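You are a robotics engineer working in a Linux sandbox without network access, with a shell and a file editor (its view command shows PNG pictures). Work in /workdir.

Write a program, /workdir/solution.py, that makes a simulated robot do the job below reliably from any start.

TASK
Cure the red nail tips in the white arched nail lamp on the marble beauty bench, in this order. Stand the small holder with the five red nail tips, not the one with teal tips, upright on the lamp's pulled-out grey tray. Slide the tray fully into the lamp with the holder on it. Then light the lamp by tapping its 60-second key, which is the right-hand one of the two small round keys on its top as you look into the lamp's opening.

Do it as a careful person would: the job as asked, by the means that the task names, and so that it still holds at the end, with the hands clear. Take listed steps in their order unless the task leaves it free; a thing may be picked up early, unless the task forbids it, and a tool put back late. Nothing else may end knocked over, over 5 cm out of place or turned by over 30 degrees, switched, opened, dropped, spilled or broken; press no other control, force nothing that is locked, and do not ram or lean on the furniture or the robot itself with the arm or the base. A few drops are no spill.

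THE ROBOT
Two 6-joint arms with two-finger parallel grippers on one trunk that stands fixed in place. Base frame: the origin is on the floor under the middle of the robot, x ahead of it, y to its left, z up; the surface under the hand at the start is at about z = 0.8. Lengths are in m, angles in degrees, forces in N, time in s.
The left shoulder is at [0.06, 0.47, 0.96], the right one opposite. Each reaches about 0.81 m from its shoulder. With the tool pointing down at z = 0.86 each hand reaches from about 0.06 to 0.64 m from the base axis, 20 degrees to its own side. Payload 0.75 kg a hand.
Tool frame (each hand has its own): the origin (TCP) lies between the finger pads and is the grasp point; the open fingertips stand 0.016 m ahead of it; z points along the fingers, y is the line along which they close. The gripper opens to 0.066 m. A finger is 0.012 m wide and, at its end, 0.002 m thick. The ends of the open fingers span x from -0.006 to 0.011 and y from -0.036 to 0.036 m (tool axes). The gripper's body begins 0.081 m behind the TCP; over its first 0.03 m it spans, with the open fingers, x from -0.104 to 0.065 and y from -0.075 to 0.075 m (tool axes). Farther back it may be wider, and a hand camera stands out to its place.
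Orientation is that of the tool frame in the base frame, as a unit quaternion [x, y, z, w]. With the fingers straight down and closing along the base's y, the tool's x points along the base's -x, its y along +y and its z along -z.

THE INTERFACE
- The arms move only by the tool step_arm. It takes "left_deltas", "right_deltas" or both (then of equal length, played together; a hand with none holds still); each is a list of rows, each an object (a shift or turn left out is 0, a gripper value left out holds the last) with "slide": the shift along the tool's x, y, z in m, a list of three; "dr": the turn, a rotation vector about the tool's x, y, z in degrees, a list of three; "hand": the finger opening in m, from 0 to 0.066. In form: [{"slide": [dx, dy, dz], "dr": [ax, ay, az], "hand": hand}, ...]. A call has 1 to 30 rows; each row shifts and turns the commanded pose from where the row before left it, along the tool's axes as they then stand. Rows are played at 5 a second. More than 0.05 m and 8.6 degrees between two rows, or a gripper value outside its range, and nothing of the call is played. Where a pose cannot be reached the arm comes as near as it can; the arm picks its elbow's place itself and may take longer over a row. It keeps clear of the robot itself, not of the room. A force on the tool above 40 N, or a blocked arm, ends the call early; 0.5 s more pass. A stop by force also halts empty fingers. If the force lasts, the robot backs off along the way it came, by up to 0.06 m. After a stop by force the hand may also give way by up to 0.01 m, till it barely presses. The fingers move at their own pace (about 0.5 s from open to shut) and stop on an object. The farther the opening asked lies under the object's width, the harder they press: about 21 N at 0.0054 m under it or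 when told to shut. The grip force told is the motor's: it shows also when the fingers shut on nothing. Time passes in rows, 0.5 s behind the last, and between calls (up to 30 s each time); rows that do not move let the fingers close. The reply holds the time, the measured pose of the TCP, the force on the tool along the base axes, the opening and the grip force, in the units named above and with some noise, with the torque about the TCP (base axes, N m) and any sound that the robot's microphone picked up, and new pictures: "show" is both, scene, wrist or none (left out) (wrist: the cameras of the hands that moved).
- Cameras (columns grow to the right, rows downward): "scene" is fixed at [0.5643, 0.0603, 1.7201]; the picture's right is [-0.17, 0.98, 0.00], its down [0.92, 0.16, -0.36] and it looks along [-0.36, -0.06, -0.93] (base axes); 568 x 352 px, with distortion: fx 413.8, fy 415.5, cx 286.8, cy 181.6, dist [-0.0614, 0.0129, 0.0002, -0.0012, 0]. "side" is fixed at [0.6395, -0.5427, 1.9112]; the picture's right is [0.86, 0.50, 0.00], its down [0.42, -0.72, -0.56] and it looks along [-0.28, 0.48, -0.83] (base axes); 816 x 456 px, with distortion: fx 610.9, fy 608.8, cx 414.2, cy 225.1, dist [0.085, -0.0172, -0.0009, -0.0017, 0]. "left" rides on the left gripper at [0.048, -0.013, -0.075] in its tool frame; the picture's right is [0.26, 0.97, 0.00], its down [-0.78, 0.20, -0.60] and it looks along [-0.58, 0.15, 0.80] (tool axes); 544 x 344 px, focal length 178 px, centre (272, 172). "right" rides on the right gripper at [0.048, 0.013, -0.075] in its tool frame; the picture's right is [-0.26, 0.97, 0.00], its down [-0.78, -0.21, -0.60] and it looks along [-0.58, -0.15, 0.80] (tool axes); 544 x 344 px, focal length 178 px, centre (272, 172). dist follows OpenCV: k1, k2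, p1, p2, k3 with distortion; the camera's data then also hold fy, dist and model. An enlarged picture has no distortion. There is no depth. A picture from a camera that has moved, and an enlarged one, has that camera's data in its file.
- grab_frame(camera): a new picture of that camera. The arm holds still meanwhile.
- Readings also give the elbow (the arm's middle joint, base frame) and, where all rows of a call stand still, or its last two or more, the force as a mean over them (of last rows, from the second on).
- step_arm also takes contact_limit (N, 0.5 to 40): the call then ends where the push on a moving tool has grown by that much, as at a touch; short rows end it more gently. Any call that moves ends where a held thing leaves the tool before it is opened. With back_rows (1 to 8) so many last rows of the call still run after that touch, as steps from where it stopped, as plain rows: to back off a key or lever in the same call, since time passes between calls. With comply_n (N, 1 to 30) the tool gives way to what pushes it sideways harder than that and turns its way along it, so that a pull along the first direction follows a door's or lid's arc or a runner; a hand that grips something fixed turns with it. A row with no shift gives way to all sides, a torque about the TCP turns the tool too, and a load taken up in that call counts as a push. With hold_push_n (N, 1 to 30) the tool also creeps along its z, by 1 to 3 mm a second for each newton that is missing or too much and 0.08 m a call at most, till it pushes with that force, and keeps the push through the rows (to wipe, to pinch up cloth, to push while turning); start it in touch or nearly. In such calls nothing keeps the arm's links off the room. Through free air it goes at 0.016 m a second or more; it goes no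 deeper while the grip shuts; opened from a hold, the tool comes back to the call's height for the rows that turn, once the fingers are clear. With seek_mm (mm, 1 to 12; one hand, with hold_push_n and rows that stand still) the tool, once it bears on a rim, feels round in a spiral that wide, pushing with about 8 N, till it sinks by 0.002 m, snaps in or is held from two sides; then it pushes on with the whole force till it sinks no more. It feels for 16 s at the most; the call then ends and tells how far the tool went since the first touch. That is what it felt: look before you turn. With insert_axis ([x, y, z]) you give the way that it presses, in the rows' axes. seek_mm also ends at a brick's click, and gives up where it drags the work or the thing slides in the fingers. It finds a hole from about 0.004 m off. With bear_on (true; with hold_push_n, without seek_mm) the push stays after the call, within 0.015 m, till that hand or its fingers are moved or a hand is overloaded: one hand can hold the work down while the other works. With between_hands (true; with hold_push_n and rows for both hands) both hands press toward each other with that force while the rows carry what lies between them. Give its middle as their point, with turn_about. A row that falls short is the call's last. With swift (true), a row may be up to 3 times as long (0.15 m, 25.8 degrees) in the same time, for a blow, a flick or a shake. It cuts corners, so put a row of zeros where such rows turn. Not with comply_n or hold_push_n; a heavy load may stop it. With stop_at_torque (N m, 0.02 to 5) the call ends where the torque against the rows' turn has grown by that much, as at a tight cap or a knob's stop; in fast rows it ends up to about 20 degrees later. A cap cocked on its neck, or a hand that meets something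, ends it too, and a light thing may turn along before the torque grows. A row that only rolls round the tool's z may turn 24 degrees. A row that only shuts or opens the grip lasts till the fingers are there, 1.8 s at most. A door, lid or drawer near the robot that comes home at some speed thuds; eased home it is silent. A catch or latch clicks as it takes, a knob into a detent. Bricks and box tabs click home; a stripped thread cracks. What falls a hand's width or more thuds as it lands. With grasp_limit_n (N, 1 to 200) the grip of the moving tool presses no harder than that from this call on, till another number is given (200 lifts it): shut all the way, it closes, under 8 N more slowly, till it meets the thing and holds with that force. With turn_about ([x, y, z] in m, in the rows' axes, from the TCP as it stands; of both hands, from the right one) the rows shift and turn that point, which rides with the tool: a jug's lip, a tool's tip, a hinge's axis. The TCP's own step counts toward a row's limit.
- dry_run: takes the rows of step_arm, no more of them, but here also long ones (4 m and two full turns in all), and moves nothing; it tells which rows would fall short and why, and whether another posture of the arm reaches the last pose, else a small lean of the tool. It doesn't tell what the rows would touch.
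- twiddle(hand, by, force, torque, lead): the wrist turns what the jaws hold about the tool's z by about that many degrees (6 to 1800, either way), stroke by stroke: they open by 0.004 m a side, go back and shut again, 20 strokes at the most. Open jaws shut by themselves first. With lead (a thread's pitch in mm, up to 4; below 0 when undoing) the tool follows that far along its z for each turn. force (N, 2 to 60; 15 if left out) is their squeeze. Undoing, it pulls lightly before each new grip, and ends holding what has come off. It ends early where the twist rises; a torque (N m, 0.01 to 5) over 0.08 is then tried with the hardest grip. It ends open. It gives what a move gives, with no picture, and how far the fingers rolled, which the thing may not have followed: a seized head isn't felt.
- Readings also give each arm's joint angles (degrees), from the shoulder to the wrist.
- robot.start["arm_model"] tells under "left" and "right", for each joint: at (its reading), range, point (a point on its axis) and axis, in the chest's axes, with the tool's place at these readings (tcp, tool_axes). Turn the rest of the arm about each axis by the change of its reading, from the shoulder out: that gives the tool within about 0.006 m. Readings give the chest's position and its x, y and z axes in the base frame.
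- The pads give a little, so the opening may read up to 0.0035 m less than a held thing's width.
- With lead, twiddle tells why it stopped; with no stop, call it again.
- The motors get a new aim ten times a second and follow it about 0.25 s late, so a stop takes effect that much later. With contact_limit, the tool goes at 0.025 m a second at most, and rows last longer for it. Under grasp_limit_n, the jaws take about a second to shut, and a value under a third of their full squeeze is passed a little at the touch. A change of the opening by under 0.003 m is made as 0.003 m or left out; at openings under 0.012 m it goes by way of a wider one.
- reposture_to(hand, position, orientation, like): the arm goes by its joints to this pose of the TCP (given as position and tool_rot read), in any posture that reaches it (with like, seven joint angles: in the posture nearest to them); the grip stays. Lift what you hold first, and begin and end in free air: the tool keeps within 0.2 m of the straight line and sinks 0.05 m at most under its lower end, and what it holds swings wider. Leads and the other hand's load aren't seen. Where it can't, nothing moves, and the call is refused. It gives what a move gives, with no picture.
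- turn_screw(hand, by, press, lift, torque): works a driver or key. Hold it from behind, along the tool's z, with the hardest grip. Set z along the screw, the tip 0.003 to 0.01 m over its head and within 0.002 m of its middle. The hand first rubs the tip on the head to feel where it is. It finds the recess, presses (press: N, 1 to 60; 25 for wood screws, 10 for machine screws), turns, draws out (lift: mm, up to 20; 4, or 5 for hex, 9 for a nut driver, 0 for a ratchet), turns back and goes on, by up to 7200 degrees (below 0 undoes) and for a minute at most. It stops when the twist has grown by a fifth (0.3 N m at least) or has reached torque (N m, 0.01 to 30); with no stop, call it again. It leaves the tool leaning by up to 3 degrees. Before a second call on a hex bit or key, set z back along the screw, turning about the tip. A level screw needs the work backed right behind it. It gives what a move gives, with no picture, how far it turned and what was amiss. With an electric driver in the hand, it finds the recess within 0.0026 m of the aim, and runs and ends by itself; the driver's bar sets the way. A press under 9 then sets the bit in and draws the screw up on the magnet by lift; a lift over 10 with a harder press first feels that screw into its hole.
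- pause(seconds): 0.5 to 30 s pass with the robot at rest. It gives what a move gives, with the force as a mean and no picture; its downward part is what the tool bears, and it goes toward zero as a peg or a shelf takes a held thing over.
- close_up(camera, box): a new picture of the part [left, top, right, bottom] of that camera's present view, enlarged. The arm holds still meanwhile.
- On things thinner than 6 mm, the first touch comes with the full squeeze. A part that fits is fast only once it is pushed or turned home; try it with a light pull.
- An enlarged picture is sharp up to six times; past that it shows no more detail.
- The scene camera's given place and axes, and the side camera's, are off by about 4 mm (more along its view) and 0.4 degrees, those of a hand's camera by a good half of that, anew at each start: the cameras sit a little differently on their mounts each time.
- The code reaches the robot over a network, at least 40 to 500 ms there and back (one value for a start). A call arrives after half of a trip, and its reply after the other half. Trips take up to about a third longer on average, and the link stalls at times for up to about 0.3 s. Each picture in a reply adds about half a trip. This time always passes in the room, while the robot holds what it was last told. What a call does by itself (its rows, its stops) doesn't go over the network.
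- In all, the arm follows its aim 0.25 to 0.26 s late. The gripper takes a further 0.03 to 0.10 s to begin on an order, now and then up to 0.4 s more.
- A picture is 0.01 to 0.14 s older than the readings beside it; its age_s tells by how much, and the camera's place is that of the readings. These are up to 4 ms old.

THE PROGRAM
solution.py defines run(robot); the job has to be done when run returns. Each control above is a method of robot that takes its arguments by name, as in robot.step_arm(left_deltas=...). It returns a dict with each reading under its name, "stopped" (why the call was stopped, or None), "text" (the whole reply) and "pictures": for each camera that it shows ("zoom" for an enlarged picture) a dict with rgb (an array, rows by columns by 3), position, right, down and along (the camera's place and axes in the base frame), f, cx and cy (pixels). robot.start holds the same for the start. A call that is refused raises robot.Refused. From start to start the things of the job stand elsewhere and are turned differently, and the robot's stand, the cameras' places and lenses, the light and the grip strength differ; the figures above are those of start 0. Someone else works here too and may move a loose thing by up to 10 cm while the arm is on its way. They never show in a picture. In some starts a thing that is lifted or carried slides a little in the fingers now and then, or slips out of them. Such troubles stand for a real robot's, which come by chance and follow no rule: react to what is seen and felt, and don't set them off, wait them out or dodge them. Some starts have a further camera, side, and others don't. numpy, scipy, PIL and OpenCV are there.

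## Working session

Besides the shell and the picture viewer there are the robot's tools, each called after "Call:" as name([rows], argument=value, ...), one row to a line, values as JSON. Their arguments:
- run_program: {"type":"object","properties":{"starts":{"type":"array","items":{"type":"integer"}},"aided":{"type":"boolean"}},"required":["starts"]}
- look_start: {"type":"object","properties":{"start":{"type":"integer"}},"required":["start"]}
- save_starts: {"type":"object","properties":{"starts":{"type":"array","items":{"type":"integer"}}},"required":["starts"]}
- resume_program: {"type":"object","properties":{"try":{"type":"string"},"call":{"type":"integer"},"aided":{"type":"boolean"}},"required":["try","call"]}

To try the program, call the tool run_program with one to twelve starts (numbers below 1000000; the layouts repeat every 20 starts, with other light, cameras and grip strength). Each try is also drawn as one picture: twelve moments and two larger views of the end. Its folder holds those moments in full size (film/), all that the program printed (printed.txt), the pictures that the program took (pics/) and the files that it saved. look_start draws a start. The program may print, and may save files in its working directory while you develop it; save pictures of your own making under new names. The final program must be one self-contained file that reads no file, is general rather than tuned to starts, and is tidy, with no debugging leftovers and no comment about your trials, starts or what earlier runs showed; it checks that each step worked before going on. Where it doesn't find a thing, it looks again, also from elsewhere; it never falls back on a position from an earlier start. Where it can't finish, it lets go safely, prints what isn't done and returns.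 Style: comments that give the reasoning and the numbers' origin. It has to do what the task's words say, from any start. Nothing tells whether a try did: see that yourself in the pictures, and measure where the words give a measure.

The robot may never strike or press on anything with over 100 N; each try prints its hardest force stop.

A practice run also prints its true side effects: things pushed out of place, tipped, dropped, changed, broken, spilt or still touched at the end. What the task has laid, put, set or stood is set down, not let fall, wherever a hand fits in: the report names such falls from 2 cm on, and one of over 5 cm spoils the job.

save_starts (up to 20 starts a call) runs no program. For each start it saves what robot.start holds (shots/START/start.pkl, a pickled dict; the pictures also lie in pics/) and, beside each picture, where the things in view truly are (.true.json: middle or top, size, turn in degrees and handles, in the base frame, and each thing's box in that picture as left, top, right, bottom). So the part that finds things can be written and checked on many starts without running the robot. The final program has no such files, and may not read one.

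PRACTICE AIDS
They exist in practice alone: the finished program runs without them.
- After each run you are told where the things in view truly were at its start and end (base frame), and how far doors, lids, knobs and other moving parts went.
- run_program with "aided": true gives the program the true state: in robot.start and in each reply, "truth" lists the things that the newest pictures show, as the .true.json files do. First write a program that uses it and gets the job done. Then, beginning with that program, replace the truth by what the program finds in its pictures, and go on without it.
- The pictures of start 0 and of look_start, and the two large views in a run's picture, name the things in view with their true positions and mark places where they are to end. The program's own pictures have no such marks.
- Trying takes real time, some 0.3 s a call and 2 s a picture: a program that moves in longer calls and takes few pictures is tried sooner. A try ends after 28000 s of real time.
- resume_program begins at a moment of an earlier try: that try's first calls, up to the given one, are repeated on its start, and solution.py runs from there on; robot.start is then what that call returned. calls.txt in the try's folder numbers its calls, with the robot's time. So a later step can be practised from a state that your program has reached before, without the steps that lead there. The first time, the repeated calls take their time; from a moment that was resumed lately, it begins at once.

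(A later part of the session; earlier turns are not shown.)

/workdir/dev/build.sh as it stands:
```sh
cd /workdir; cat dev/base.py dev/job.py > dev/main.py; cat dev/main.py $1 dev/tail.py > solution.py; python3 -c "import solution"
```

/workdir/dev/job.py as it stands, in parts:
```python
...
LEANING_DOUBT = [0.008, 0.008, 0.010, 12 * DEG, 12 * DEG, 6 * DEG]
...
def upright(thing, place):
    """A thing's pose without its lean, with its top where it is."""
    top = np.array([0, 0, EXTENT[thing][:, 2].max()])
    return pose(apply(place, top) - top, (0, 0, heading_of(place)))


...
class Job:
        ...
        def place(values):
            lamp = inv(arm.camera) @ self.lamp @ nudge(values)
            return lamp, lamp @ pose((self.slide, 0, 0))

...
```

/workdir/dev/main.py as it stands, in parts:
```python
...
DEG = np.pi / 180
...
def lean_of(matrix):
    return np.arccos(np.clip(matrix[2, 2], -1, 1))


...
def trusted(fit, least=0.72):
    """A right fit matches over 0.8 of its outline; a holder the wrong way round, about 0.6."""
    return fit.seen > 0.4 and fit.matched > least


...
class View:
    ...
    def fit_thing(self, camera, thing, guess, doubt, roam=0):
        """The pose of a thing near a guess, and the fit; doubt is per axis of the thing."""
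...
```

```bash
cd /workdir && sed -n 1,420p dev/job.py
```

```text
# --------------------------------------------------------------------------- the job

# The fingertips take the holder's 9 mm high base from just above the bench.  It is carried
# with its underside 13 mm over the other holder's tips, and no higher, in case it slips.
GRIP_HEIGHT = 0.002
CARRY_HEIGHT = 0.040
# Where the holder is to stand: a little ahead of the middle of the tray (x = -0.105), which
# keeps the gripper's body off the lamp's face.
STAND_X = -0.117
# Up to this slide the tray is still out: the arch hides nothing that stands on it.
STILL_OUT = 0.02
# The hand that steadies the lamp presses till it reads this.  Some 6 N of it are the joints'
# friction; the rest about trebles the lamp's own hold on the bench and adds the fingertip's.
HOLD_FORCE = 22
# An upright holder seems to lean by up to 2 degrees; with one end on the tray it leans by 5.
LEANING = 3.5 * DEG
# A thing's doubt along its own axes and about them: seen from afar, seen from the hand, when
# it leans on something, and in the hand while it sits fast or after it has slid.
ROUGH_DOUBT = [0.006, 0.006, 0.003, 2 * DEG, 2 * DEG, 6 * DEG]
CLOSE_DOUBT = [0.008, 0.008, 0.004, 1 * DEG, 3 * DEG, 5 * DEG]
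LEANING_DOUBT = [0.008, 0.008, 0.010, 12 * DEG, 12 * DEG, 6 * DEG]
HELD_DOUBTS = ([0.005, 0.001, 0.004, 1.5 * DEG, 8 * DEG, 1.5 * DEG],
               [0.015, 0.001, 0.008, 1.5 * DEG, 15 * DEG, 1.5 * DEG])
# From these the lamp is seen with the wrist turned three ways, which tells its offsets
# apart: fingertips in the lamp's axes, heading and tilt, for the left arm.
CALIBRATION_VIEWS = [((-0.23, 0.00, 0.15), -5, 8), ((-0.19, 0.05, 0.12), -40, 15),
                     ((-0.13, 0.07, 0.12), -85, 15)]

Transfer = namedtuple("Transfer", "cost arm grasp opening goal")
Push = namedtuple("Push", "cost arm y tilts helper hold")


def cheapest(plans, complaint):
    best = min(plans, key=lambda plan: plan.cost, default=None)
    if best is None or np.isinf(best.cost):
        raise Trouble(complaint)
    return best


def crowding(room, enough):
    """The cost of having only so much room; none if it is enough, infinite at a touch."""
    return np.inf if room <= 0 else 6 * max(0, 1 - room / enough) ** 2


def apart(first, second):
    return norm((first - second)[:3, 3])


def upright(thing, place):
    """A thing's pose without its lean, with its top where it is."""
    top = np.array([0, 0, EXTENT[thing][:, 2].max()])
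    return pose(apply(place, top) - top, (0, 0, heading_of(place)))


def stood(thing, place, camera, height):
    """A thing's pose moved to a height, with its top kept on the same line of sight."""
    top, eye = apply(place, (0, 0, EXTENT[thing][:, 2].max())), camera[:3, 3]
    return pose((top - eye) * (height - place[2, 3]) / (top - eye)[2]) @ place


def changed_area(before, after):
    """How many pixels differ between two enlarged pictures of the display.

    They are first laid over each other, as the arm creeps by up to 30 of these pixels.  A
    stroke is some 10 pixels wide; the erosion removes grain and what misfit is left."""
    before = before[30:-30, 30:-30]
    misfit = cv2.matchTemplate(after, before, cv2.TM_SQDIFF)
    top, left = np.unravel_index(misfit.argmin(), misfit.shape)
    after = after[top:top + before.shape[0], left:left + before.shape[1]]
    return cv2.erode((np.abs(after - before) > 0.5).astype(np.uint8), np.ones((4, 4))).sum()


class Job:
    def __init__(self, robot):
        self.robot = robot
        self.arms = [Arm(robot, "left"), Arm(robot, "right")]
        self.lamp = self.red = self.teal = None
        self.slide = 0.0  # how far the tray is in
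        self.carrier = self.grasp = None  # the arm that has the holder, and how
        self.loaded = self.lit = False
        self.pushes = self.taps = 0

    @property
    def tray(self):
        return self.lamp @ pose((self.slide, 0, 0))

    @property
    def closed(self):
        """The pictures tell the slide to a millimetre or two.  What is still wanting after the
        tray has twice been pressed home is their error, up to 5 mm."""
        return self.slide > TRAVEL - (0.002 if self.pushes < 2 else 0.005)

    # ---- finding things from afar

    def park(self):
        for arm in self.arms:
            arm.park()

    def fixed_views(self):
        for name in ("scene", "side"):
            if name in self.robot.start["pictures"]:
                view = View(self.robot.grab_frame(camera=name)["pictures"][name])
                yield name, view, view.pose

    def all_views(self):
        """Views of the cleared bench: the fixed cameras' first, then the hands' from above."""
        self.park()
        yield from self.fixed_views()
        for arm in self.arms:
            arm.grip(WIDE)
            for y in (0.15, 0.0):
                arm.go(arm.within_reach(hand_pose((0.33, y * arm.side, BENCH + 0.2), 0, 0)))
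                yield arm.name, arm.look(), arm.camera
            arm.park()

    def close_up(self, name, view, camera, points):
        """An enlarged view of the part of a picture that holds the points."""
        at = view.project(apply(inv(camera), points))
        low = np.clip(at.min(axis=0) - 12, 0, view.size - 24)
        high = np.clip(at.max(axis=0) + 12, low + 24, view.size)
        reply = self.robot.close_up(camera=name, box=[int(edge) for edge in (*low, *high)])
        zoom = View(reply["pictures"]["zoom"])
        zoom.hide(view.screens)
        return zoom

    def over_tray(self, holder):
        return clearance([apply(holder, (0, 0, 0)) * (1, 1, 0) + (0, 0, BENCH + FLOOR / 2)],
                         [(self.tray, PLATE_BLOCK)]) < 0

    def obstacles(self):
        """The things of the job that a holder or the hand may meet, the tray's floor first."""
        things = [(self.tray, block) for block in (PLATE_BLOCK, LIP_BLOCK, KNOB_BLOCK)]
        things.append((self.lamp, LAMP_BLOCK))
        return things + ([] if self.teal is None else [(self.teal, HOLDER_BLOCK)])

    def rested(self, thing, place, camera):
        """From afar, a thing's height is better told by what it rests on than by its size."""
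        if thing == "red" and lean_of(place) > LEANING:
            # It has fallen on an edge: take the lowest place at which its base is in nothing.
            # The base is taken 3 mm smaller, for the error in its place.
            base = lattice(((-0.045, -0.013, 0.0), (0.045, 0.013, 0.008)), 0.004)
            for height in BENCH + np.arange(0, 0.04, 0.001):
                place = stood(thing, place, camera, height)
                points = apply(place, base)
                if points[:, 2].min() > BENCH and clearance(points, self.obstacles()) > 0:
                    break
            return place
        place = stood(thing, upright(thing, place), camera, BENCH + FLOOR)
        on_tray = thing != "lamp" and self.over_tray(place)
        return place if on_tray else stood(thing, place, camera, BENCH)

    def find(self, thing, name, view, camera):
        """Try the likely places in a view, each in an enlarged picture.  Gives a pose or None."""
        # The tips are not quite in the middle, so it matters which way round a holder is.
        turns = (0,) if thing == "lamp" else (0, np.pi)
        for guess in view.search(camera, thing):
            guess = self.rested(thing, guess, camera)
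            zoom = self.close_up(name, view, camera, apply(guess, EXTENT[thing]))
            found, fit = max((zoom.fit_thing(camera, thing, guess @ pose(turn=(0, 0, turn)),
                                             ROUGH_DOUBT, 20) for turn in turns),
                             key=lambda result: result[1].matched)
            if thing == "red" and lean_of(found) > LEANING:
                found, fit = zoom.fit_thing(camera, thing, found, LEANING_DOUBT)
            if trusted(fit):
                return self.rested(thing, found, camera)
        return None

    def look_for(self, thing, views):
        """A thing's pose by the first of the views that shows it, or None."""
        for view in views:
            place = self.find(thing, *view)
            if place is not None:
                return place
        return None

    def find_lamp(self, name, view, camera):
        """Find the lamp and, in the same view so that its errors cancel, the tray's slide."""
        lamp = self.find("lamp", name, view, camera)
        if lamp is None:
            return False
        trays = line(lamp @ pose((-0.002, 0, 0)), lamp @ pose((TRAVEL, 0, 0)), 0.002)
        zoom = self.close_up(name, view, camera,
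                             np.vstack([apply(tray, EXTENT["tray"]) for tray in trays]))
        zoom.hide([apply(inv(camera) @ lamp, corners(LAMP_BLOCK))])
        guess = max(trays, key=lambda tray: zoom.cover("tray", inv(camera) @ tray))
        tray, fit = zoom.fit_thing(camera, "tray", guess, [0.002, 0.002, 0.0003, 0.1 * DEG,
                                                           0.1 * DEG, 1 * DEG])
        if not trusted(fit, 0.45):  # a holder that lies on the lip hides up to half of it
            return False
        self.lamp, self.slide = lamp, (inv(lamp) @ tray)[0, 3]
        return True

    def survey(self):
        """Find everything anew, since anything may have been moved, and see how the job stands."""
        if not any(self.find_lamp(*view) for view in self.all_views()):
            raise Trouble("the lamp is not found")
        self.teal = self.look_for("teal", self.all_views())
        # Under the arch the red holder is hidden; then it need only not be seen elsewhere.
        hidden = self.loaded and self.slide > STILL_OUT
        self.red = self.look_for("red", self.fixed_views() if hidden else self.all_views())
        self.park()
        if self.red is not None:
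            self.loaded = self.stands_on_tray(self.red)
        elif not hidden:
            raise Trouble("the holder with the red tips is not found")

    def stands_on_tray(self, holder):
        """Whether a holder is on the tray and clear of the lip and of the arch's sides.

        A corner may jut over the tray's inner end: the lamp's back wall brushes it home."""
        foot = apply(inv(self.tray) @ holder, corners(HOLDER_BLOCK))
        (front, side, _), slack = PLATE_BLOCK[0], 0.002
        return (self.over_tray(holder) and lean_of(holder) < LEANING
                and foot[:, 0].min() > front - slack and np.abs(foot[:, 1]).max() < slack - side)

    # ---- looking closely

    def calibrate(self, arm):
        if arm.calibrated:
            return
        arm.calibration, arm.doubt = np.zeros(18), CALIBRATION_DOUBT.copy()
        arm.grip(WIDE)
        looks = []
        for (x, y, z), heading, tilt in CALIBRATION_VIEWS:
            arm.go(arm.within_reach(
                self.lamp @ hand_pose((x, y * arm.side, z), heading * arm.side, tilt)))
            looks.append((arm.look(), arm.joints))
        arm.find_mount([view for view, _ in looks])
        good = 0
        for view, joints in looks:
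            # 6 degrees and a centimetre are up to 45 pixels, till one view has been fitted.
            good += arm.learn(arm.without_fingers(view), joints, self.lamp, self.tray,
                              roam=12 if good else 45)
        if good < 2:
            raise Trouble(f"the {arm.name} hand's camera does not recognise the lamp")
        arm.calibrated = True

    def sight_holder(self, arm):
        """Take the red holder's pose as the hand sees it, if it is about where it was."""
        view = arm.look()
        for doubt in (CLOSE_DOUBT, LEANING_DOUBT):
            found, fit = view.fit_thing(arm.camera, "red", self.red, doubt, 25)
            if trusted(fit) and apart(found, self.red) < 0.015:
                self.red = found
                return
        raise Trouble("the holder is not where it was")

    def sight_lamp(self, arm):
        """Take the lamp's pose as the hand sees it, between the open fingers."""
        def place(values):
            lamp = inv(arm.camera) @ self.lamp @ nudge(values)
            return lamp, lamp @ pose((self.slide, 0, 0))

        arm.grip(WIDE)
        view = arm.look()
        doubt = spread(0.004, 0.004, 0.002, 0.2 * DEG, 0.2 * DEG, 1.5 * DEG)
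        fit = view.fit([PARTS["lamp"], PARTS["tray"]], place, np.zeros(6), doubt, 10)
        if not trusted(fit):
            raise Trouble("the lamp is not where it was")
        self.lamp = self.lamp @ nudge(fit.values)
        return view

    # ---- step 1: the holder onto the tray

    def plan_transfer(self):
        """Choose the arm, the grasp (in the holder's axes) and the holder's place on the tray.

        The fingers close across the holder.  They may tilt along it, which the arm needs to
        reach the tray; it ends across the tray, where it has the most room."""
        # The fingers are meant to come near the tray's floor if the holder stands on it.
        obstacles, plans = self.obstacles()[1 if self.over_tray(self.red) else 0:], []
        load = lattice(HOLDER_BLOCK, 0.012)
        for arm, flip, tilt in product(self.arms, (0, 180), (0, 10, 20, 28, 36)):
            grasps = []
            for along, opening in product((0, -0.012, 0.012, -0.024, 0.024), (0.05, 0.044, 0.04)):
                height = GRIP_HEIGHT + HALF_TIP * np.sin(tilt * DEG)
                grasp = hand_pose((along, 0, height), flip, tilt)
                room = min(clearance(apply(self.red @ grasp, hand_points(opening)), obstacles),
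                           (opening - HOLDER_WIDTH) / 2)
                grasps.append((crowding(room, 0.009) + 2500 * along ** 2, grasp, opening))
            cost, grasp, opening = min(grasps, key=lambda option: option[0])
            pick = self.red @ grasp
            cost += tilt / 30 + arm.strain(pick) + arm.strain(raised(pick, 0.05))
            if np.isinf(cost):
                continue
            moving = np.vstack([hand_points(0.046), apply(inv(grasp), load)])
            for skew in (0, 15):
                heading = (skew - 90) * arm.side - flip
                goal = self.lamp @ pose((STAND_X, 0.004 * arm.side, FLOOR), (0, 0, heading * DEG))
                place = goal @ grasp
                above = raised(place, CARRY_HEIGHT - FLOOR)
                way = line(raised(pick, BENCH + CARRY_HEIGHT - self.red[2, 3]), above,
                           0.03, 15 * DEG)
                room = min(clearance(apply(point, moving), obstacles) for point in way)
                room = min(room, clearance(apply(place, GRIPPER_BODY), obstacles))
                total = cost + skew / 40 + 2 * arm.strain(above) + crowding(room, 0.014)
                plans.append(Transfer(total, arm, grasp, opening, goal))
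        return cheapest(plans, "no arm can take the holder to the tray")

    def pick_up(self, plan):
        arm = plan.arm

        def short_by(distance):
            return self.red @ plan.grasp @ pose((0, 0, -distance))

        arm.grip(plan.opening)
        # Come in along the fingers: the holder stays in view, and they sweep no new room.
        far = short_by(0.085)
        arm.go(raised(far, max(0, arm.tool[2, 3] - far[2, 3])), far)
        for distance in (0.065, 0.042):
            arm.go(short_by(distance))
            self.sight_holder(arm)
        arm.settle(short_by(0.034), across=0.002)
        arm.settle(short_by(0.012), across=0.002, step=0.005)
        self.sight_holder(arm)
        if norm(arm.miss(short_by(0.012))) > 0.007:
            raise Trouble("the holder has shifted")
        arm.go(short_by(0.003), step=0.004)
        arm.settle(short_by(0), across=0.0025, upward=0.0012, step=0.004)
        arm.grip(0.0)
        self.carrier, self.grasp = arm, inv(self.red) @ arm.tool
        if not (self.holds() and self.sight_grasp()):
            self.carrier = None
            arm.grip(plan.opening)
            raise Trouble("the fingers have not got the holder")

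    def holds(self):
        """The pads give, so the opening may read 3.5 mm less than the holder's width."""
        return HOLDER_WIDTH - 0.006 < self.carrier.opening < HOLDER_WIDTH + 0.004

    def sight_grasp(self):
        """See how the holder sits in the hand.  So near, its far tips merge and match less."""
        arm, view = self.carrier, self.carrier.look()
        guess = arm.tool @ inv(self.grasp)
        holder, fit = max((view.fit_thing(arm.camera, "red", guess, doubt, roam)
                           for doubt, roam in zip(HELD_DOUBTS, (0, 40))),
                          key=lambda result: result[1].matched)
        if trusted(fit, 0.55):
            self.grasp = inv(holder) @ arm.tool
        return trusted(fit, 0.55)

    def set_down(self, goal):
        """Carry the holder to a place, stand it there and draw the fingers back.

        It may slide in the fingers at any time, so each stretch is aimed by a new look."""
        arm = self.carrier
        holder = arm.tool @ inv(self.grasp)
        arm.go(raised(arm.tool, BENCH + CARRY_HEIGHT - holder[2, 3]), step=0.01)
        # Aimed 3 mm too deep at last, the soft arm puts it down with a few newtons.
        for height, step in ((BENCH + CARRY_HEIGHT - goal[2, 3], 0.015), (0.014, 0.006),
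                             (0.004, 0.004), (-0.003, 0.003)):
            if not self.holds():
                raise Trouble("the holder has slipped out")
            self.sight_grasp()
            arm.go(raised(goal, height) @ self.grasp, step=step)
        self.carrier = None
        arm.grip(0.048)
        arm.go(arm.tool @ pose((0, 0, -0.05)), step=0.01)

    def load_tray(self):
        if self.slide > STILL_OUT:
            raise Trouble("the tray is in without the holder")
        plan = self.plan_transfer()
        self.calibrate(plan.arm)
        self.pick_up(plan)
        self.set_down(plan.goal)

    def put_back(self):
        """If a step broke off with the holder in the hand, stand it where it was taken from."""
        if self.carrier is not None:
            self.carrier.note(self.robot.pause(seconds=0.5))
            if self.holds():
                self.set_down(self.red)
            self.carrier = None

    # ---- step 2: the tray into the lamp

    def touch_pose(self, arm, spot, swing=0):
        """The effort and the pose that put the shut fingers' lowest corner on a spot of the top.

        They point away from the shoulder, as steeply as the arm's reach allows; a swing takes
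        the wrist round to the arm's own side."""
        outward = spot - apply(inv(self.lamp), arm.pivots[0])
        heading = np.arctan2(outward[1], outward[0]) / DEG - swing * arm.side
        options = []
        for tilt in (25, 32, 39, 46):
            tool = self.lamp @ hand_pose(spot, heading, tilt) @ pose((-HALF_TIP, 0, 0))
            options.append((tilt / 40 + 2 * arm.strain(raised(tool, 0.03)), tool))
        return min(options, key=lambda option: option[0])

    def push_pose(self, arm, y, slide, tilt):
        """Shut fingers against the lip's face, as low as they go without rubbing the bench."""
        tip = (LIP_BLOCK[0][0] + slide - HALF_TIP * np.cos(tilt * DEG), y,
               0.003 + HALF_TIP * np.sin(tilt * DEG))
        return self.lamp @ hand_pose(tip, -20 * arm.side, tilt)

    def plan_push(self):
        """Choose which arm pushes, its spot on the lip and its tilts at the start and the end.

        The tray may be stiffer than the light lamp's hold on the bench, so the other arm
        steadies the lamp."""
        others = [(self.lamp, LAMP_BLOCK)]
        others += [] if self.teal is None else [(self.teal, HOLDER_BLOCK)]
        hand, plans = hand_points(0), []
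        for arm, helper in (self.arms, self.arms[::-1]):
            holds = [self.touch_pose(helper, ROOF * (1, helper.side, 1), swing)
                     for swing in (0, 15, 30)]
            for y, first, last in product((0.024, 0.036, 0.05, 0.064), (15, 28), (32, 42)):
                first = np.interp(self.slide, (0, TRAVEL), (first, last))
                start = self.push_pose(arm, y * arm.side, self.slide - 0.008, first)
                end = self.push_pose(arm, y * arm.side, TRAVEL, last)
                room = min(clearance(apply(point, hand), others)
                           for point in [start] + line(start, end))
                room = min(room, clearance(apply(start, hand), [(self.tray, KNOB_BLOCK)]))
                # Far from the middle, the push would turn the lamp.
                cost = arm.strain(start) + 2 * arm.strain(end) + crowding(room, 0.012) + 20 * y
                for effort, hold in holds:
                    gap = clearance(apply(end, hand), [(hold, block) for block in BODY_BLOCKS])
```

```bash
cd /workdir && sed -n 420,600p dev/job.py; echo -------; cat dev/tail.py; echo ------; cat dev/drop.py
```

```text
                    gap = clearance(apply(end, hand), [(hold, block) for block in BODY_BLOCKS])
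                    plans.append(Push(cost + effort + crowding(gap, 0.05), arm, y * arm.side,
                                      (first, last), helper, hold))
        return cheapest(plans, "no arm can push the tray")

    def press(self, arm, spot, force):
        """Aim ever deeper under a spot, some 3 N a step, till the force is read."""
        for _ in range(16):
            arm.go(raised(spot, arm.tool[2, 3] - spot[2, 3] - 0.008), step=0.003, pushing=True)
            if arm.force[2] > force:
                return
            if arm.miss(spot)[2] > 0.01:
                break
        raise Trouble(f"the {arm.name} hand finds nothing to press on")

    def push_tray(self, plan):
        """Push in short stretches.  If the lamp gives way, it takes the helping hand along."""
        arm, helper, inward = plan.arm, plan.helper, self.lamp[:3, 0]
        held, begin = helper.tool, self.slide - 0.008
        reached, dragged, pressings = begin, 0, 0
        for _ in range(24):
            # Ease the tray over its last 8 mm, and press it home by aiming 4 mm beyond.
            easing = reached - dragged > TRAVEL - 0.012
            aim = dragged + (TRAVEL + 0.004 if easing else TRAVEL - 0.008)
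            aim = min(aim, reached + 0.018)
            goal = self.push_pose(arm, plan.y, aim, np.interp(aim, (begin, TRAVEL), plan.tilts))
            arm.go(goal, step=0.001 if easing else 0.004, pushing=True)
            helper.note(arm.reply)
            reached, dragged = aim - arm.miss(goal) @ inward, -helper.miss(held) @ inward
            print("    push", round(reached*1000, 1), "dragged", -helper.miss(held)*1000, helper.force)
            self.slide = np.clip(reached - dragged, self.slide, TRAVEL)
            pressings += self.slide > TRAVEL - 0.004
            if reached - dragged > TRAVEL + 0.002 or pressings == 2:
                return
            if arm.miss(goal)[2] < -0.008:
                raise Trouble("the fingers have slipped off the lip")
            if dragged > 0.015:
                raise Trouble("the lamp gives way")
        raise Trouble("the tray is stuck")

    def close_tray(self):
        plan = self.plan_push()
        arm, helper = plan.arm, plan.helper
        self.calibrate(helper)
        helper.park()
        self.calibrate(arm)
        arm.go(arm.within_reach(self.tray @ hand_pose((-0.21, 0, 0.125), -8 * arm.side, 15)))
        self.sight_lamp(arm)
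        start = self.push_pose(arm, plan.y, self.slide - 0.008, plan.tilts[0])
        # A waiting arm creeps by some millimetres, so the pusher waits in the air, where it
        # has the whole tray between its fingers for a last look before the arch hides it.
        watch = self.push_pose(arm, 0.024 * arm.side, self.slide - 0.008, plan.tilts[0])
        arm.go(raised(watch, 0.07), raised(watch, 0.045))

        helper.grip(0.0)
        helper.go(helper.within_reach(raised(plan.hold, 0.07)), raised(plan.hold, 0.03))
        helper.settle(raised(plan.hold, 0.012), across=0.003, upward=0.005, step=0.005)
        self.press(helper, plan.hold, HOLD_FORCE)

        if self.slide < STILL_OUT:
            red = self.look_for("red", chain([(arm.name, arm.look(), arm.camera)],
                                             self.fixed_views()))
            if red is None or not self.stands_on_tray(red):
                raise Trouble("the holder is no longer well on the tray")
        arm.grip(0.0)
        arm.settle(raised(start, 0.03), across=0.002)
        arm.go(raised(start, 0.006), step=0.005)
        arm.settle(start, across=0.003, upward=0.002, step=0.004)
        self.push_tray(plan)
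        self.pushes += 1
        arm.go(raised(arm.tool @ pose((0, 0, -0.03)), 0.01))
        helper.go(raised(helper.tool, 0.03), step=0.01)

    # ---- step 3: the key

    def views_into_lamp(self, arms):
        for arm in arms:
            self.calibrate(arm)
            arm.grip(WIDE)
            for y, z in ((0.0, 0.07), (0.02, 0.1)):
                arm.go(arm.within_reach(
                    self.lamp @ hand_pose((-0.1, y * arm.side, z), -8 * arm.side, 30)))
                yield arm.name, arm.look(), arm.camera
            arm.park()

    def counts_down(self, arm, view):
        """Whether the display's lettering changes within two seconds, as a running timer's does."""
        display = apply(self.lamp, corners(DISPLAY_BLOCK))
        before = self.close_up(arm.name, view, arm.camera, display).light
        self.robot.pause(seconds=2)
        after = self.close_up(arm.name, view, arm.camera, display).light
        return changed_area(before, after) > 20

    def tap(self, arm, key):
        """Press in small steps till the key clicks.

        The soft arm presses the harder the deeper it is aimed.  It starts 9 mm beyond the key's
        top at most, and goes deeper only after taps that did not light the lamp."""
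        arm.grip(0.0)
        arm.go(raised(key, 0.02))
        arm.settle(raised(key, 0.01), across=0.002, upward=0.005, step=0.004)
        way = -arm.miss(key)[2] + min(0.009 + 0.006 * self.taps, 0.021)
        self.taps += 1
        for _ in range(round(way / 0.003)):
            arm.go(raised(arm.tool, -0.003), step=0.002, pushing=True)
            if "click" in arm.reply["text"]:
                break
        arm.go(raised(key, 0.02))

    def light_lamp(self):
        arm, other = sorted(self.arms, key=lambda arm: self.touch_pose(arm, KEY_60)[0])
        if not self.taps:
            red = self.look_for("red", self.views_into_lamp((arm, other)))
            if red is None or not self.over_tray(red):
                raise Trouble("the holder is not seen in the lamp")
            other.park()
        outlook = self.touch_pose(arm, KEY_60)[1] @ pose((0, 0, -0.05))
        arm.go(raised(arm.tool, max(0, outlook[2, 3] - arm.tool[2, 3])),
               arm.within_reach(raised(outlook, 0.03)))
        for taps_left in (3, 2, 1, 0):
            arm.go(outlook)
            view = self.sight_lamp(arm)
            self.lit = self.taps > 0 and self.counts_down(arm, view)
            if self.lit:
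                return
            if taps_left:
                self.tap(arm, self.touch_pose(arm, KEY_60)[1])
        raise Trouble("the lamp does not light")

    # ---- the whole

    def next_step(self):
        self.put_back()
        self.survey()
        if not self.loaded:
            self.load_tray()
        elif not self.closed:
            self.close_tray()
        else:
            self.light_lamp()

    def undone(self):
        steps = {"the red tips are not on the tray": self.loaded,
                 "the tray is not fully in": self.closed, "the lamp is not lit": self.lit}
        return [step for step, done in steps.items() if not done]


def run(robot):
    job = Job(robot)
    # Three rounds do the job; the rest are for things that are moved or slip.
    for _ in range(10):
        try:
            job.next_step()
        except (Trouble, robot.Refused) as trouble:
            print(f"Looking again: {trouble}.")
        if job.lit:
            break
    for finish in (job.put_back, job.park):
        try:
            finish()
        except (Trouble, robot.Refused) as trouble:
            print(f"While clearing the hands: {trouble}.")
    if job.undone():
        print(f"Not done: {'; '.join(job.undone())}.")
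-------


# ---- development only: logging
import pickle, traceback, time
np.set_printoptions(precision=1, suppress=True, linewidth=200)
_LOG, _FITS, _N, _OUT = [], [], [0], []
import builtins, io
def print(*a, **k):
    b = io.StringIO(); builtins.print(*a, file=b, **k); text = b.getvalue(); _OUT.append(text)
    if not text.startswith((' ', 'SURVEY', 'LOAD', 'CLOSE', 'PLAN', 'PUSH', 'LIGHT')): builtins.print(text, end='')
_run, _fit, _move, _init = run, View.fit, Arm.move, Job.__init__
_J = []
def _jinit(self, robot):
    _init(self, robot); _J.append(self)
Job.__init__ = _jinit
def _dfit(self, groups, place, values, covariance, roam=0):
    f = _fit(self, groups, place, values, covariance, roam)
    d = f.values - values
    print(f"  fit#{len(_FITS)} c{_N[0]} {groups[0][0][0]} seen {f.seen:.2f} match {f.matched:.2f}", *( (d[:3]*1000, d[3:6]/DEG) if len(d) == 6 else (d[:3]*1000, d[3:6]/DEG, 'slide %.1f' % (_J[0].slide*1000 + d[6]*1000)) if len(d) == 7 else
          (f.values[:6]/DEG, f.values[6:9]*1000, f.values[12:15]*1000)))
    im = self.picture['rgb'][:, :, ::-1].copy(); im[self.hidden] = im[self.hidden] // 2 + np.uint8([60, 0, 0])
    pl = np.array(place(f.values)); o_ = self.outline(groups, pl); pts, own = o_.points, o_.owners
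    for p, o in zip(pts, own):
        u = self.project(apply(pl[o], p)).round().astype(int); im[u[1], u[0]] = (0, 255, 0)
    cv2.imwrite(f'fit{len(_FITS):03d}.jpg', im, [cv2.IMWRITE_JPEG_QUALITY, 92]); _FITS.append(1)
    return f
View.fit = _dfit
def _dmove(self, *goals, **k):
    ok = _move(self, *goals, **k)
    print(f"    mv c{_N[0]} {self.name[0]} t{self.reply['time']} to", apply(goals[-1], FINGERTIP)*1000, 'miss', self.miss(goals[-1])*1000, 'F', self.reply[self.name+'_ft_force'], 'el %.0f wr %.0f' % (self.joints[2]/DEG, self.joints[4]/DEG), 'gap', self.opening, '' if ok else self.reply['stopped'])
    return ok
Arm.move = _dmove
def _wrap(name):
    f = getattr(Job, name)
    def g(self, *a, **k):
        r = f(self, *a, **k)
        if name == 'plan_transfer': print('PLAN', round(r.cost, 2), r.arm.name, 'tilt %.0f' % (180 - lean_of(r.grasp)/DEG), r.grasp[:3, 3]*1000, r.opening, 'goal %.0f' % (heading_of(r.goal)/DEG))
        elif name == 'plan_push': print('PUSHPLAN', round(r.cost, 2), r.arm.name, r.y, np.array(r.tilts), 'hold tilt %.0f' % (180 - lean_of(r.hold)/DEG))
        else: print(name.upper(), 't', self.arms[0].reply['time'], self.arms[1].reply['time'], 'slide %.1f' % (self.slide*1000), *[f"{n} {getattr(self, n)[:3, 3]*1000} {heading_of(getattr(self, n))/DEG:.1f}" + (f" LEAN {getattr(self, n)[2, :2]/DEG}" if lean_of(getattr(self, n)) > 3*DEG else "") for n in ('lamp', 'red', 'teal') if getattr(self, n) is not None])
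        return r
    setattr(Job, name, g)
for _n in ('plan_transfer', 'plan_push', 'survey', 'load_tray', 'close_tray', 'light_lamp'): _wrap(_n)
_cd = Job.counts_down
def _dcd(self, arm, view):
    r = _cd(self, arm, view); a, b = [View(e[2]['pictures']['zoom']) for e in _LOG[-3::2]]
    print('  countdown', r, changed_area(a.light, b.light), difference(a.pose, b.pose)*1000)
    return r
Job.counts_down = _dcd
class _Proxy:
    def __init__(self, robot): self._r = robot; self.start = robot.start; self.Refused = robot.Refused
    def __getattr__(self, name):
        def call(**k):
            r = getattr(self._r, name)(**k); _N[0] += 1; _LOG.append((name, k, r))
            for l in r['text'].split('\n'):
                if any(w in l for w in ('sound', 'heard', 'click', 'thud', 'beep', 'microphone')): print('SOUND', _N[0], l)
            return r
        return call
def run(robot):
    _LOG.append(('start', {}, robot.start))
    try: _run(_Proxy(robot))
    except Exception: print(traceback.format_exc())
    pickle.dump(_LOG, open('log.pkl', 'wb'))
    open('debug.txt', 'w').write(''.join(_OUT))
------


# ---- development only: let go over the tray's edge once; look at the unlit display
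_sd, _tap, _dropped = Job.set_down, Job.tap, []
def _drop(self, goal):
    if _dropped: return _sd(self, goal)
    _dropped.append(1); arm = self.carrier
    holder = arm.tool @ inv(self.grasp)
    arm.go(raised(arm.tool, BENCH + CARRY_HEIGHT - holder[2, 3]), step=0.01)
    way = line(arm.tool, raised(goal, BENCH + CARRY_HEIGHT - goal[2, 3]) @ self.grasp, 0.002, DEG)
    k = next(i for i, p in enumerate(way) if self.over_tray(p @ inv(self.grasp)))
    k += int(self.red[0, 3] * 1e5) % 13 - 6
    arm.go(way[k], step=0.015); arm.grip(0.04)
    raise Trouble("DROPPED")
Job.set_down = _drop
_sl = Job.sight_lamp
def _sl2(self, arm):
    view = _sl(self, arm)
    if self.closed and not self.taps: self.counts_down(arm, view)
    return view
Job.sight_lamp = _sl2
```

```bash
cd /workdir && sed -n 320,426p dev/base.py
```

```text
                       np.array(colours, str), np.mean(shares))

    def edges(self, outline, at):
        """How many pixels along each normal the colour ends (the nearest such place), or NaN."""
        steps = np.arange(-16.0, 16.1, 0.5)
        probes = at[:, None] + steps[:, None] * outline.normals[:, None]
        inside, amount = np.zeros((2, *probes.shape[:2]))
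        for colour in set(outline.colours):
            mine = outline.colours == colour
            for profile, image in ((inside, self.masks[colour]), (amount, self.amounts[colour])):
                profile[mine] = map_coordinates(image, probes[mine].T[::-1], float, order=1,
                                                mode="nearest").T
        between = steps[:-1] + 0.25
        ends = (inside[:, :-1] > 0.5) & (inside[:, 1:] <= 0.5)
        offsets = between[np.where(ends, abs(between), np.inf).argmin(axis=1)]
        fall = np.maximum(-np.diff(amount), 0) ** 2 + 1e-12
        for _ in range(2):
            weights = fall * np.exp(-0.5 * ((between - offsets[:, None]) / 2) ** 2)
            offsets = weights @ between / weights.sum(axis=1)
        found = ends.any(axis=1) & self.in_view(at + offsets[:, None] * outline.normals)
        return np.where(found, offsets, np.nan)

    def best_shift(self, groups, places, roam):
        """The shift of the whole picture, up to roam pixels, at which the parts cover most."""
        score = 0
        for colour in {colour for parts in groups for colour, _ in parts} - {"black"}:
            drawn = self.paint(apply(place, body) for parts, place in zip(groups, places)
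                               for kind, body in parts if kind == colour)
            around = cv2.dilate(drawn, np.ones((9, 9))) - drawn
            found = np.where(self.hidden, 0, np.where(self.masks[colour], 1, -0.3))
            score = score + cv2.matchTemplate(np.pad(found, roam).astype(np.float32),
                                              np.float32(drawn - 0.4 * around), cv2.TM_CCORR)
        return np.array(np.unravel_index(score.argmax(), score.shape)[::-1]) - roam

    def fit(self, groups, place, values, covariance, roam=0):
        """Adjust values so that the parts' outlines fall on the picture's edges.

        groups are lists of parts, place(values) gives each group's pose in the camera's
        axes, and values and covariance are what is believed beforehand."""
        root, count = np.linalg.cholesky(covariance), len(values)
        colours = np.array(sorted({colour for parts in groups for colour, _ in parts}))
        # The unknowns are in standard deviations.  The last ones let each colour's patches be
        # some 0.7 pixels fatter or thinner than the parts, as blur makes them.
        unknowns = np.zeros(count + len(colours))
        unit = np.eye(len(unknowns))

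        def places(unknowns):
            return np.array(place(values + root @ unknowns[:count]))

        def seen_points(unknowns):
            mine = places(unknowns)[outline.owners]
            return np.einsum("nij,nj->ni", mine[:, :3, :3], outline.points) + mine[:, :3, 3]

        def pixels(unknowns):
            fatter = 0.7 * (outline.colours[:, None] == colours) @ unknowns[count:]
            return self.project(seen_points(unknowns)) + fatter[:, None] * outline.normals

        # Misses beyond a width, in standard deviations, count ever less.
        for width in [None] * (roam > 0) + [6, 3, 1.5, 1, 1]:
            outline = self.outline(groups, places(unknowns))
            if len(outline.points) < 20:
                return Fit(values, covariance, 0, 0)
            if width is None:
                aim = pixels(unknowns) + self.best_shift(groups, places(unknowns), roam)
                unknowns = least_squares(lambda trial: np.r_[
                    (pixels(trial) - aim).ravel() / np.sqrt(len(aim)), trial], unknowns).x
                continue
            at = pixels(unknowns)
            # An edge is good to 0.7 pixels, and the shapes are good to 0.3 mm.
            noise = np.hypot(0.7, 0.0003 * self.picture["f"] / seen_points(unknowns)[:, 2])
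            slopes = np.transpose([((pixels(unknowns + 0.001 * step) - at) * outline.normals)
                                   .sum(axis=1) / (0.001 * noise) for step in unit])
            for _ in range(3):
                misses = np.nan_to_num(self.edges(outline, pixels(unknowns)) / noise, nan=1e3)
                # Neighbouring points share their errors: four of them count as one.
                weights = 0.25 / (1 + (misses / width) ** 2) * (misses < 1e3)
                knowledge = unit + slopes.T * weights @ slopes
                unknowns = unknowns + np.linalg.solve(
                    knowledge, slopes.T @ (weights * misses) - unknowns)
        return Fit(values + root @ unknowns[:count], root @ inv(knowledge)[:count, :count] @ root.T,
                   outline.seen, np.mean(np.abs(misses) < 1.6))

    def fit_thing(self, camera, thing, guess, doubt, roam=0):
        """The pose of a thing near a guess, and the fit; doubt is per axis of the thing."""
        def place(values):
            return [inv(camera) @ guess @ nudge(values)]

        fit = self.fit([PARTS[thing]], place, np.zeros(6), spread(doubt), roam)
        return guess @ nudge(fit.values), fit


# --------------------------------------------------------------------------- moving

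JOINTS = [0, 1, 3, 4, 5, 6]  # of the seven that are read, the third does not move
SHOULDER, ELBOW, FOREARM, WRIST = 1, 2, 3, 4

# By how much a joint's order must lead it while it turns forward (first row) or backward:
# friction and sag, measured in free moves.  The shoulder's is for a reach of 0.4 m.
LEADS = DEG * np.array([[0.15, -0.2, 0.0, 0.2, 0.3, 0.15],
                        [-0.2, -2.15, -0.9, -0.2, -0.25, -0.3]])

# What an arm's calibration holds, with the deviations to be expected: the joints' offsets,
# the arm's stand against the fixed camera, and a small rest that holds only near one look.
OFFSETS, STAND, REST, LASTING = slice(0, 6), slice(6, 12), slice(12, 18), slice(0, 12)
CALIBRATION_DOUBT = spread(np.array([0.7, 0.7, 0.7, 2.5, 2.5, 2.5]) * DEG,
                           [0.012, 0.012, 0.008], np.array([0.2, 0.2, 1.0]) * DEG,
                           [0.0006] * 3, [0.15 * DEG] * 3)
```

```bash
cd /workdir && python3 - <<'EOF'
s = open('dev/job.py').read()
s = s.replace('''# An upright holder seems to lean by up to 2 degrees; with one end on the tray it leans by 5.
LEANING = 3.5 * DEG
''', '''FIXED_CAMERAS = ("scene", "side")
# To them an upright holder leans by up to 2 degrees; one with an end on the tray leans by 5.
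LEANING = 3.5 * DEG
''')
s = s.replace('''        for name in ("scene", "side"):
            if name in self.robot.start["pictures"]:''', '''        for name in FIXED_CAMERAS:
            if name in self.robot.start["pictures"]:''')
s = s.replace('''        if thing == "red" and lean_of(place) > LEANING:
            # It has fallen on an edge: take the lowest place at which its base is in nothing.
''', '''        if lean_of(place) > LEANING:
            # A holder has fallen on an edge: take the lowest place at which it is in nothing.
''')
s = s.replace('''            # The base is taken 3 mm smaller, for the error in its place.
''', '''            # Its base is taken 3 mm smaller, for the error in its place.
''')
s = s.replace('''            if thing == "red" and lean_of(found) > LEANING:
                found, fit = zoom.fit_thing(camera, thing, found, LEANING_DOUBT)
            if trusted(fit):''', '''            # A hand's camera may itself be degrees off, so it cannot tell a slight lean.
            if thing == "red" and name in FIXED_CAMERAS and lean_of(found) > LEANING:
                found, fit = zoom.fit_thing(camera, thing, found, LEANING_DOUBT)
            else:
                found = upright(thing, found)
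            if trusted(fit):''')
open('dev/job.py', 'w').write(s)
EOF
sh dev/build.sh dev/drop.py; grep -n "FIXED_CAMERAS" dev/job.py
```

```text
17:FIXED_CAMERAS = ("scene", "side")
103:        for name in FIXED_CAMERAS:
166:            if thing == "red" and name in FIXED_CAMERAS and lean_of(found) > LEANING:
```

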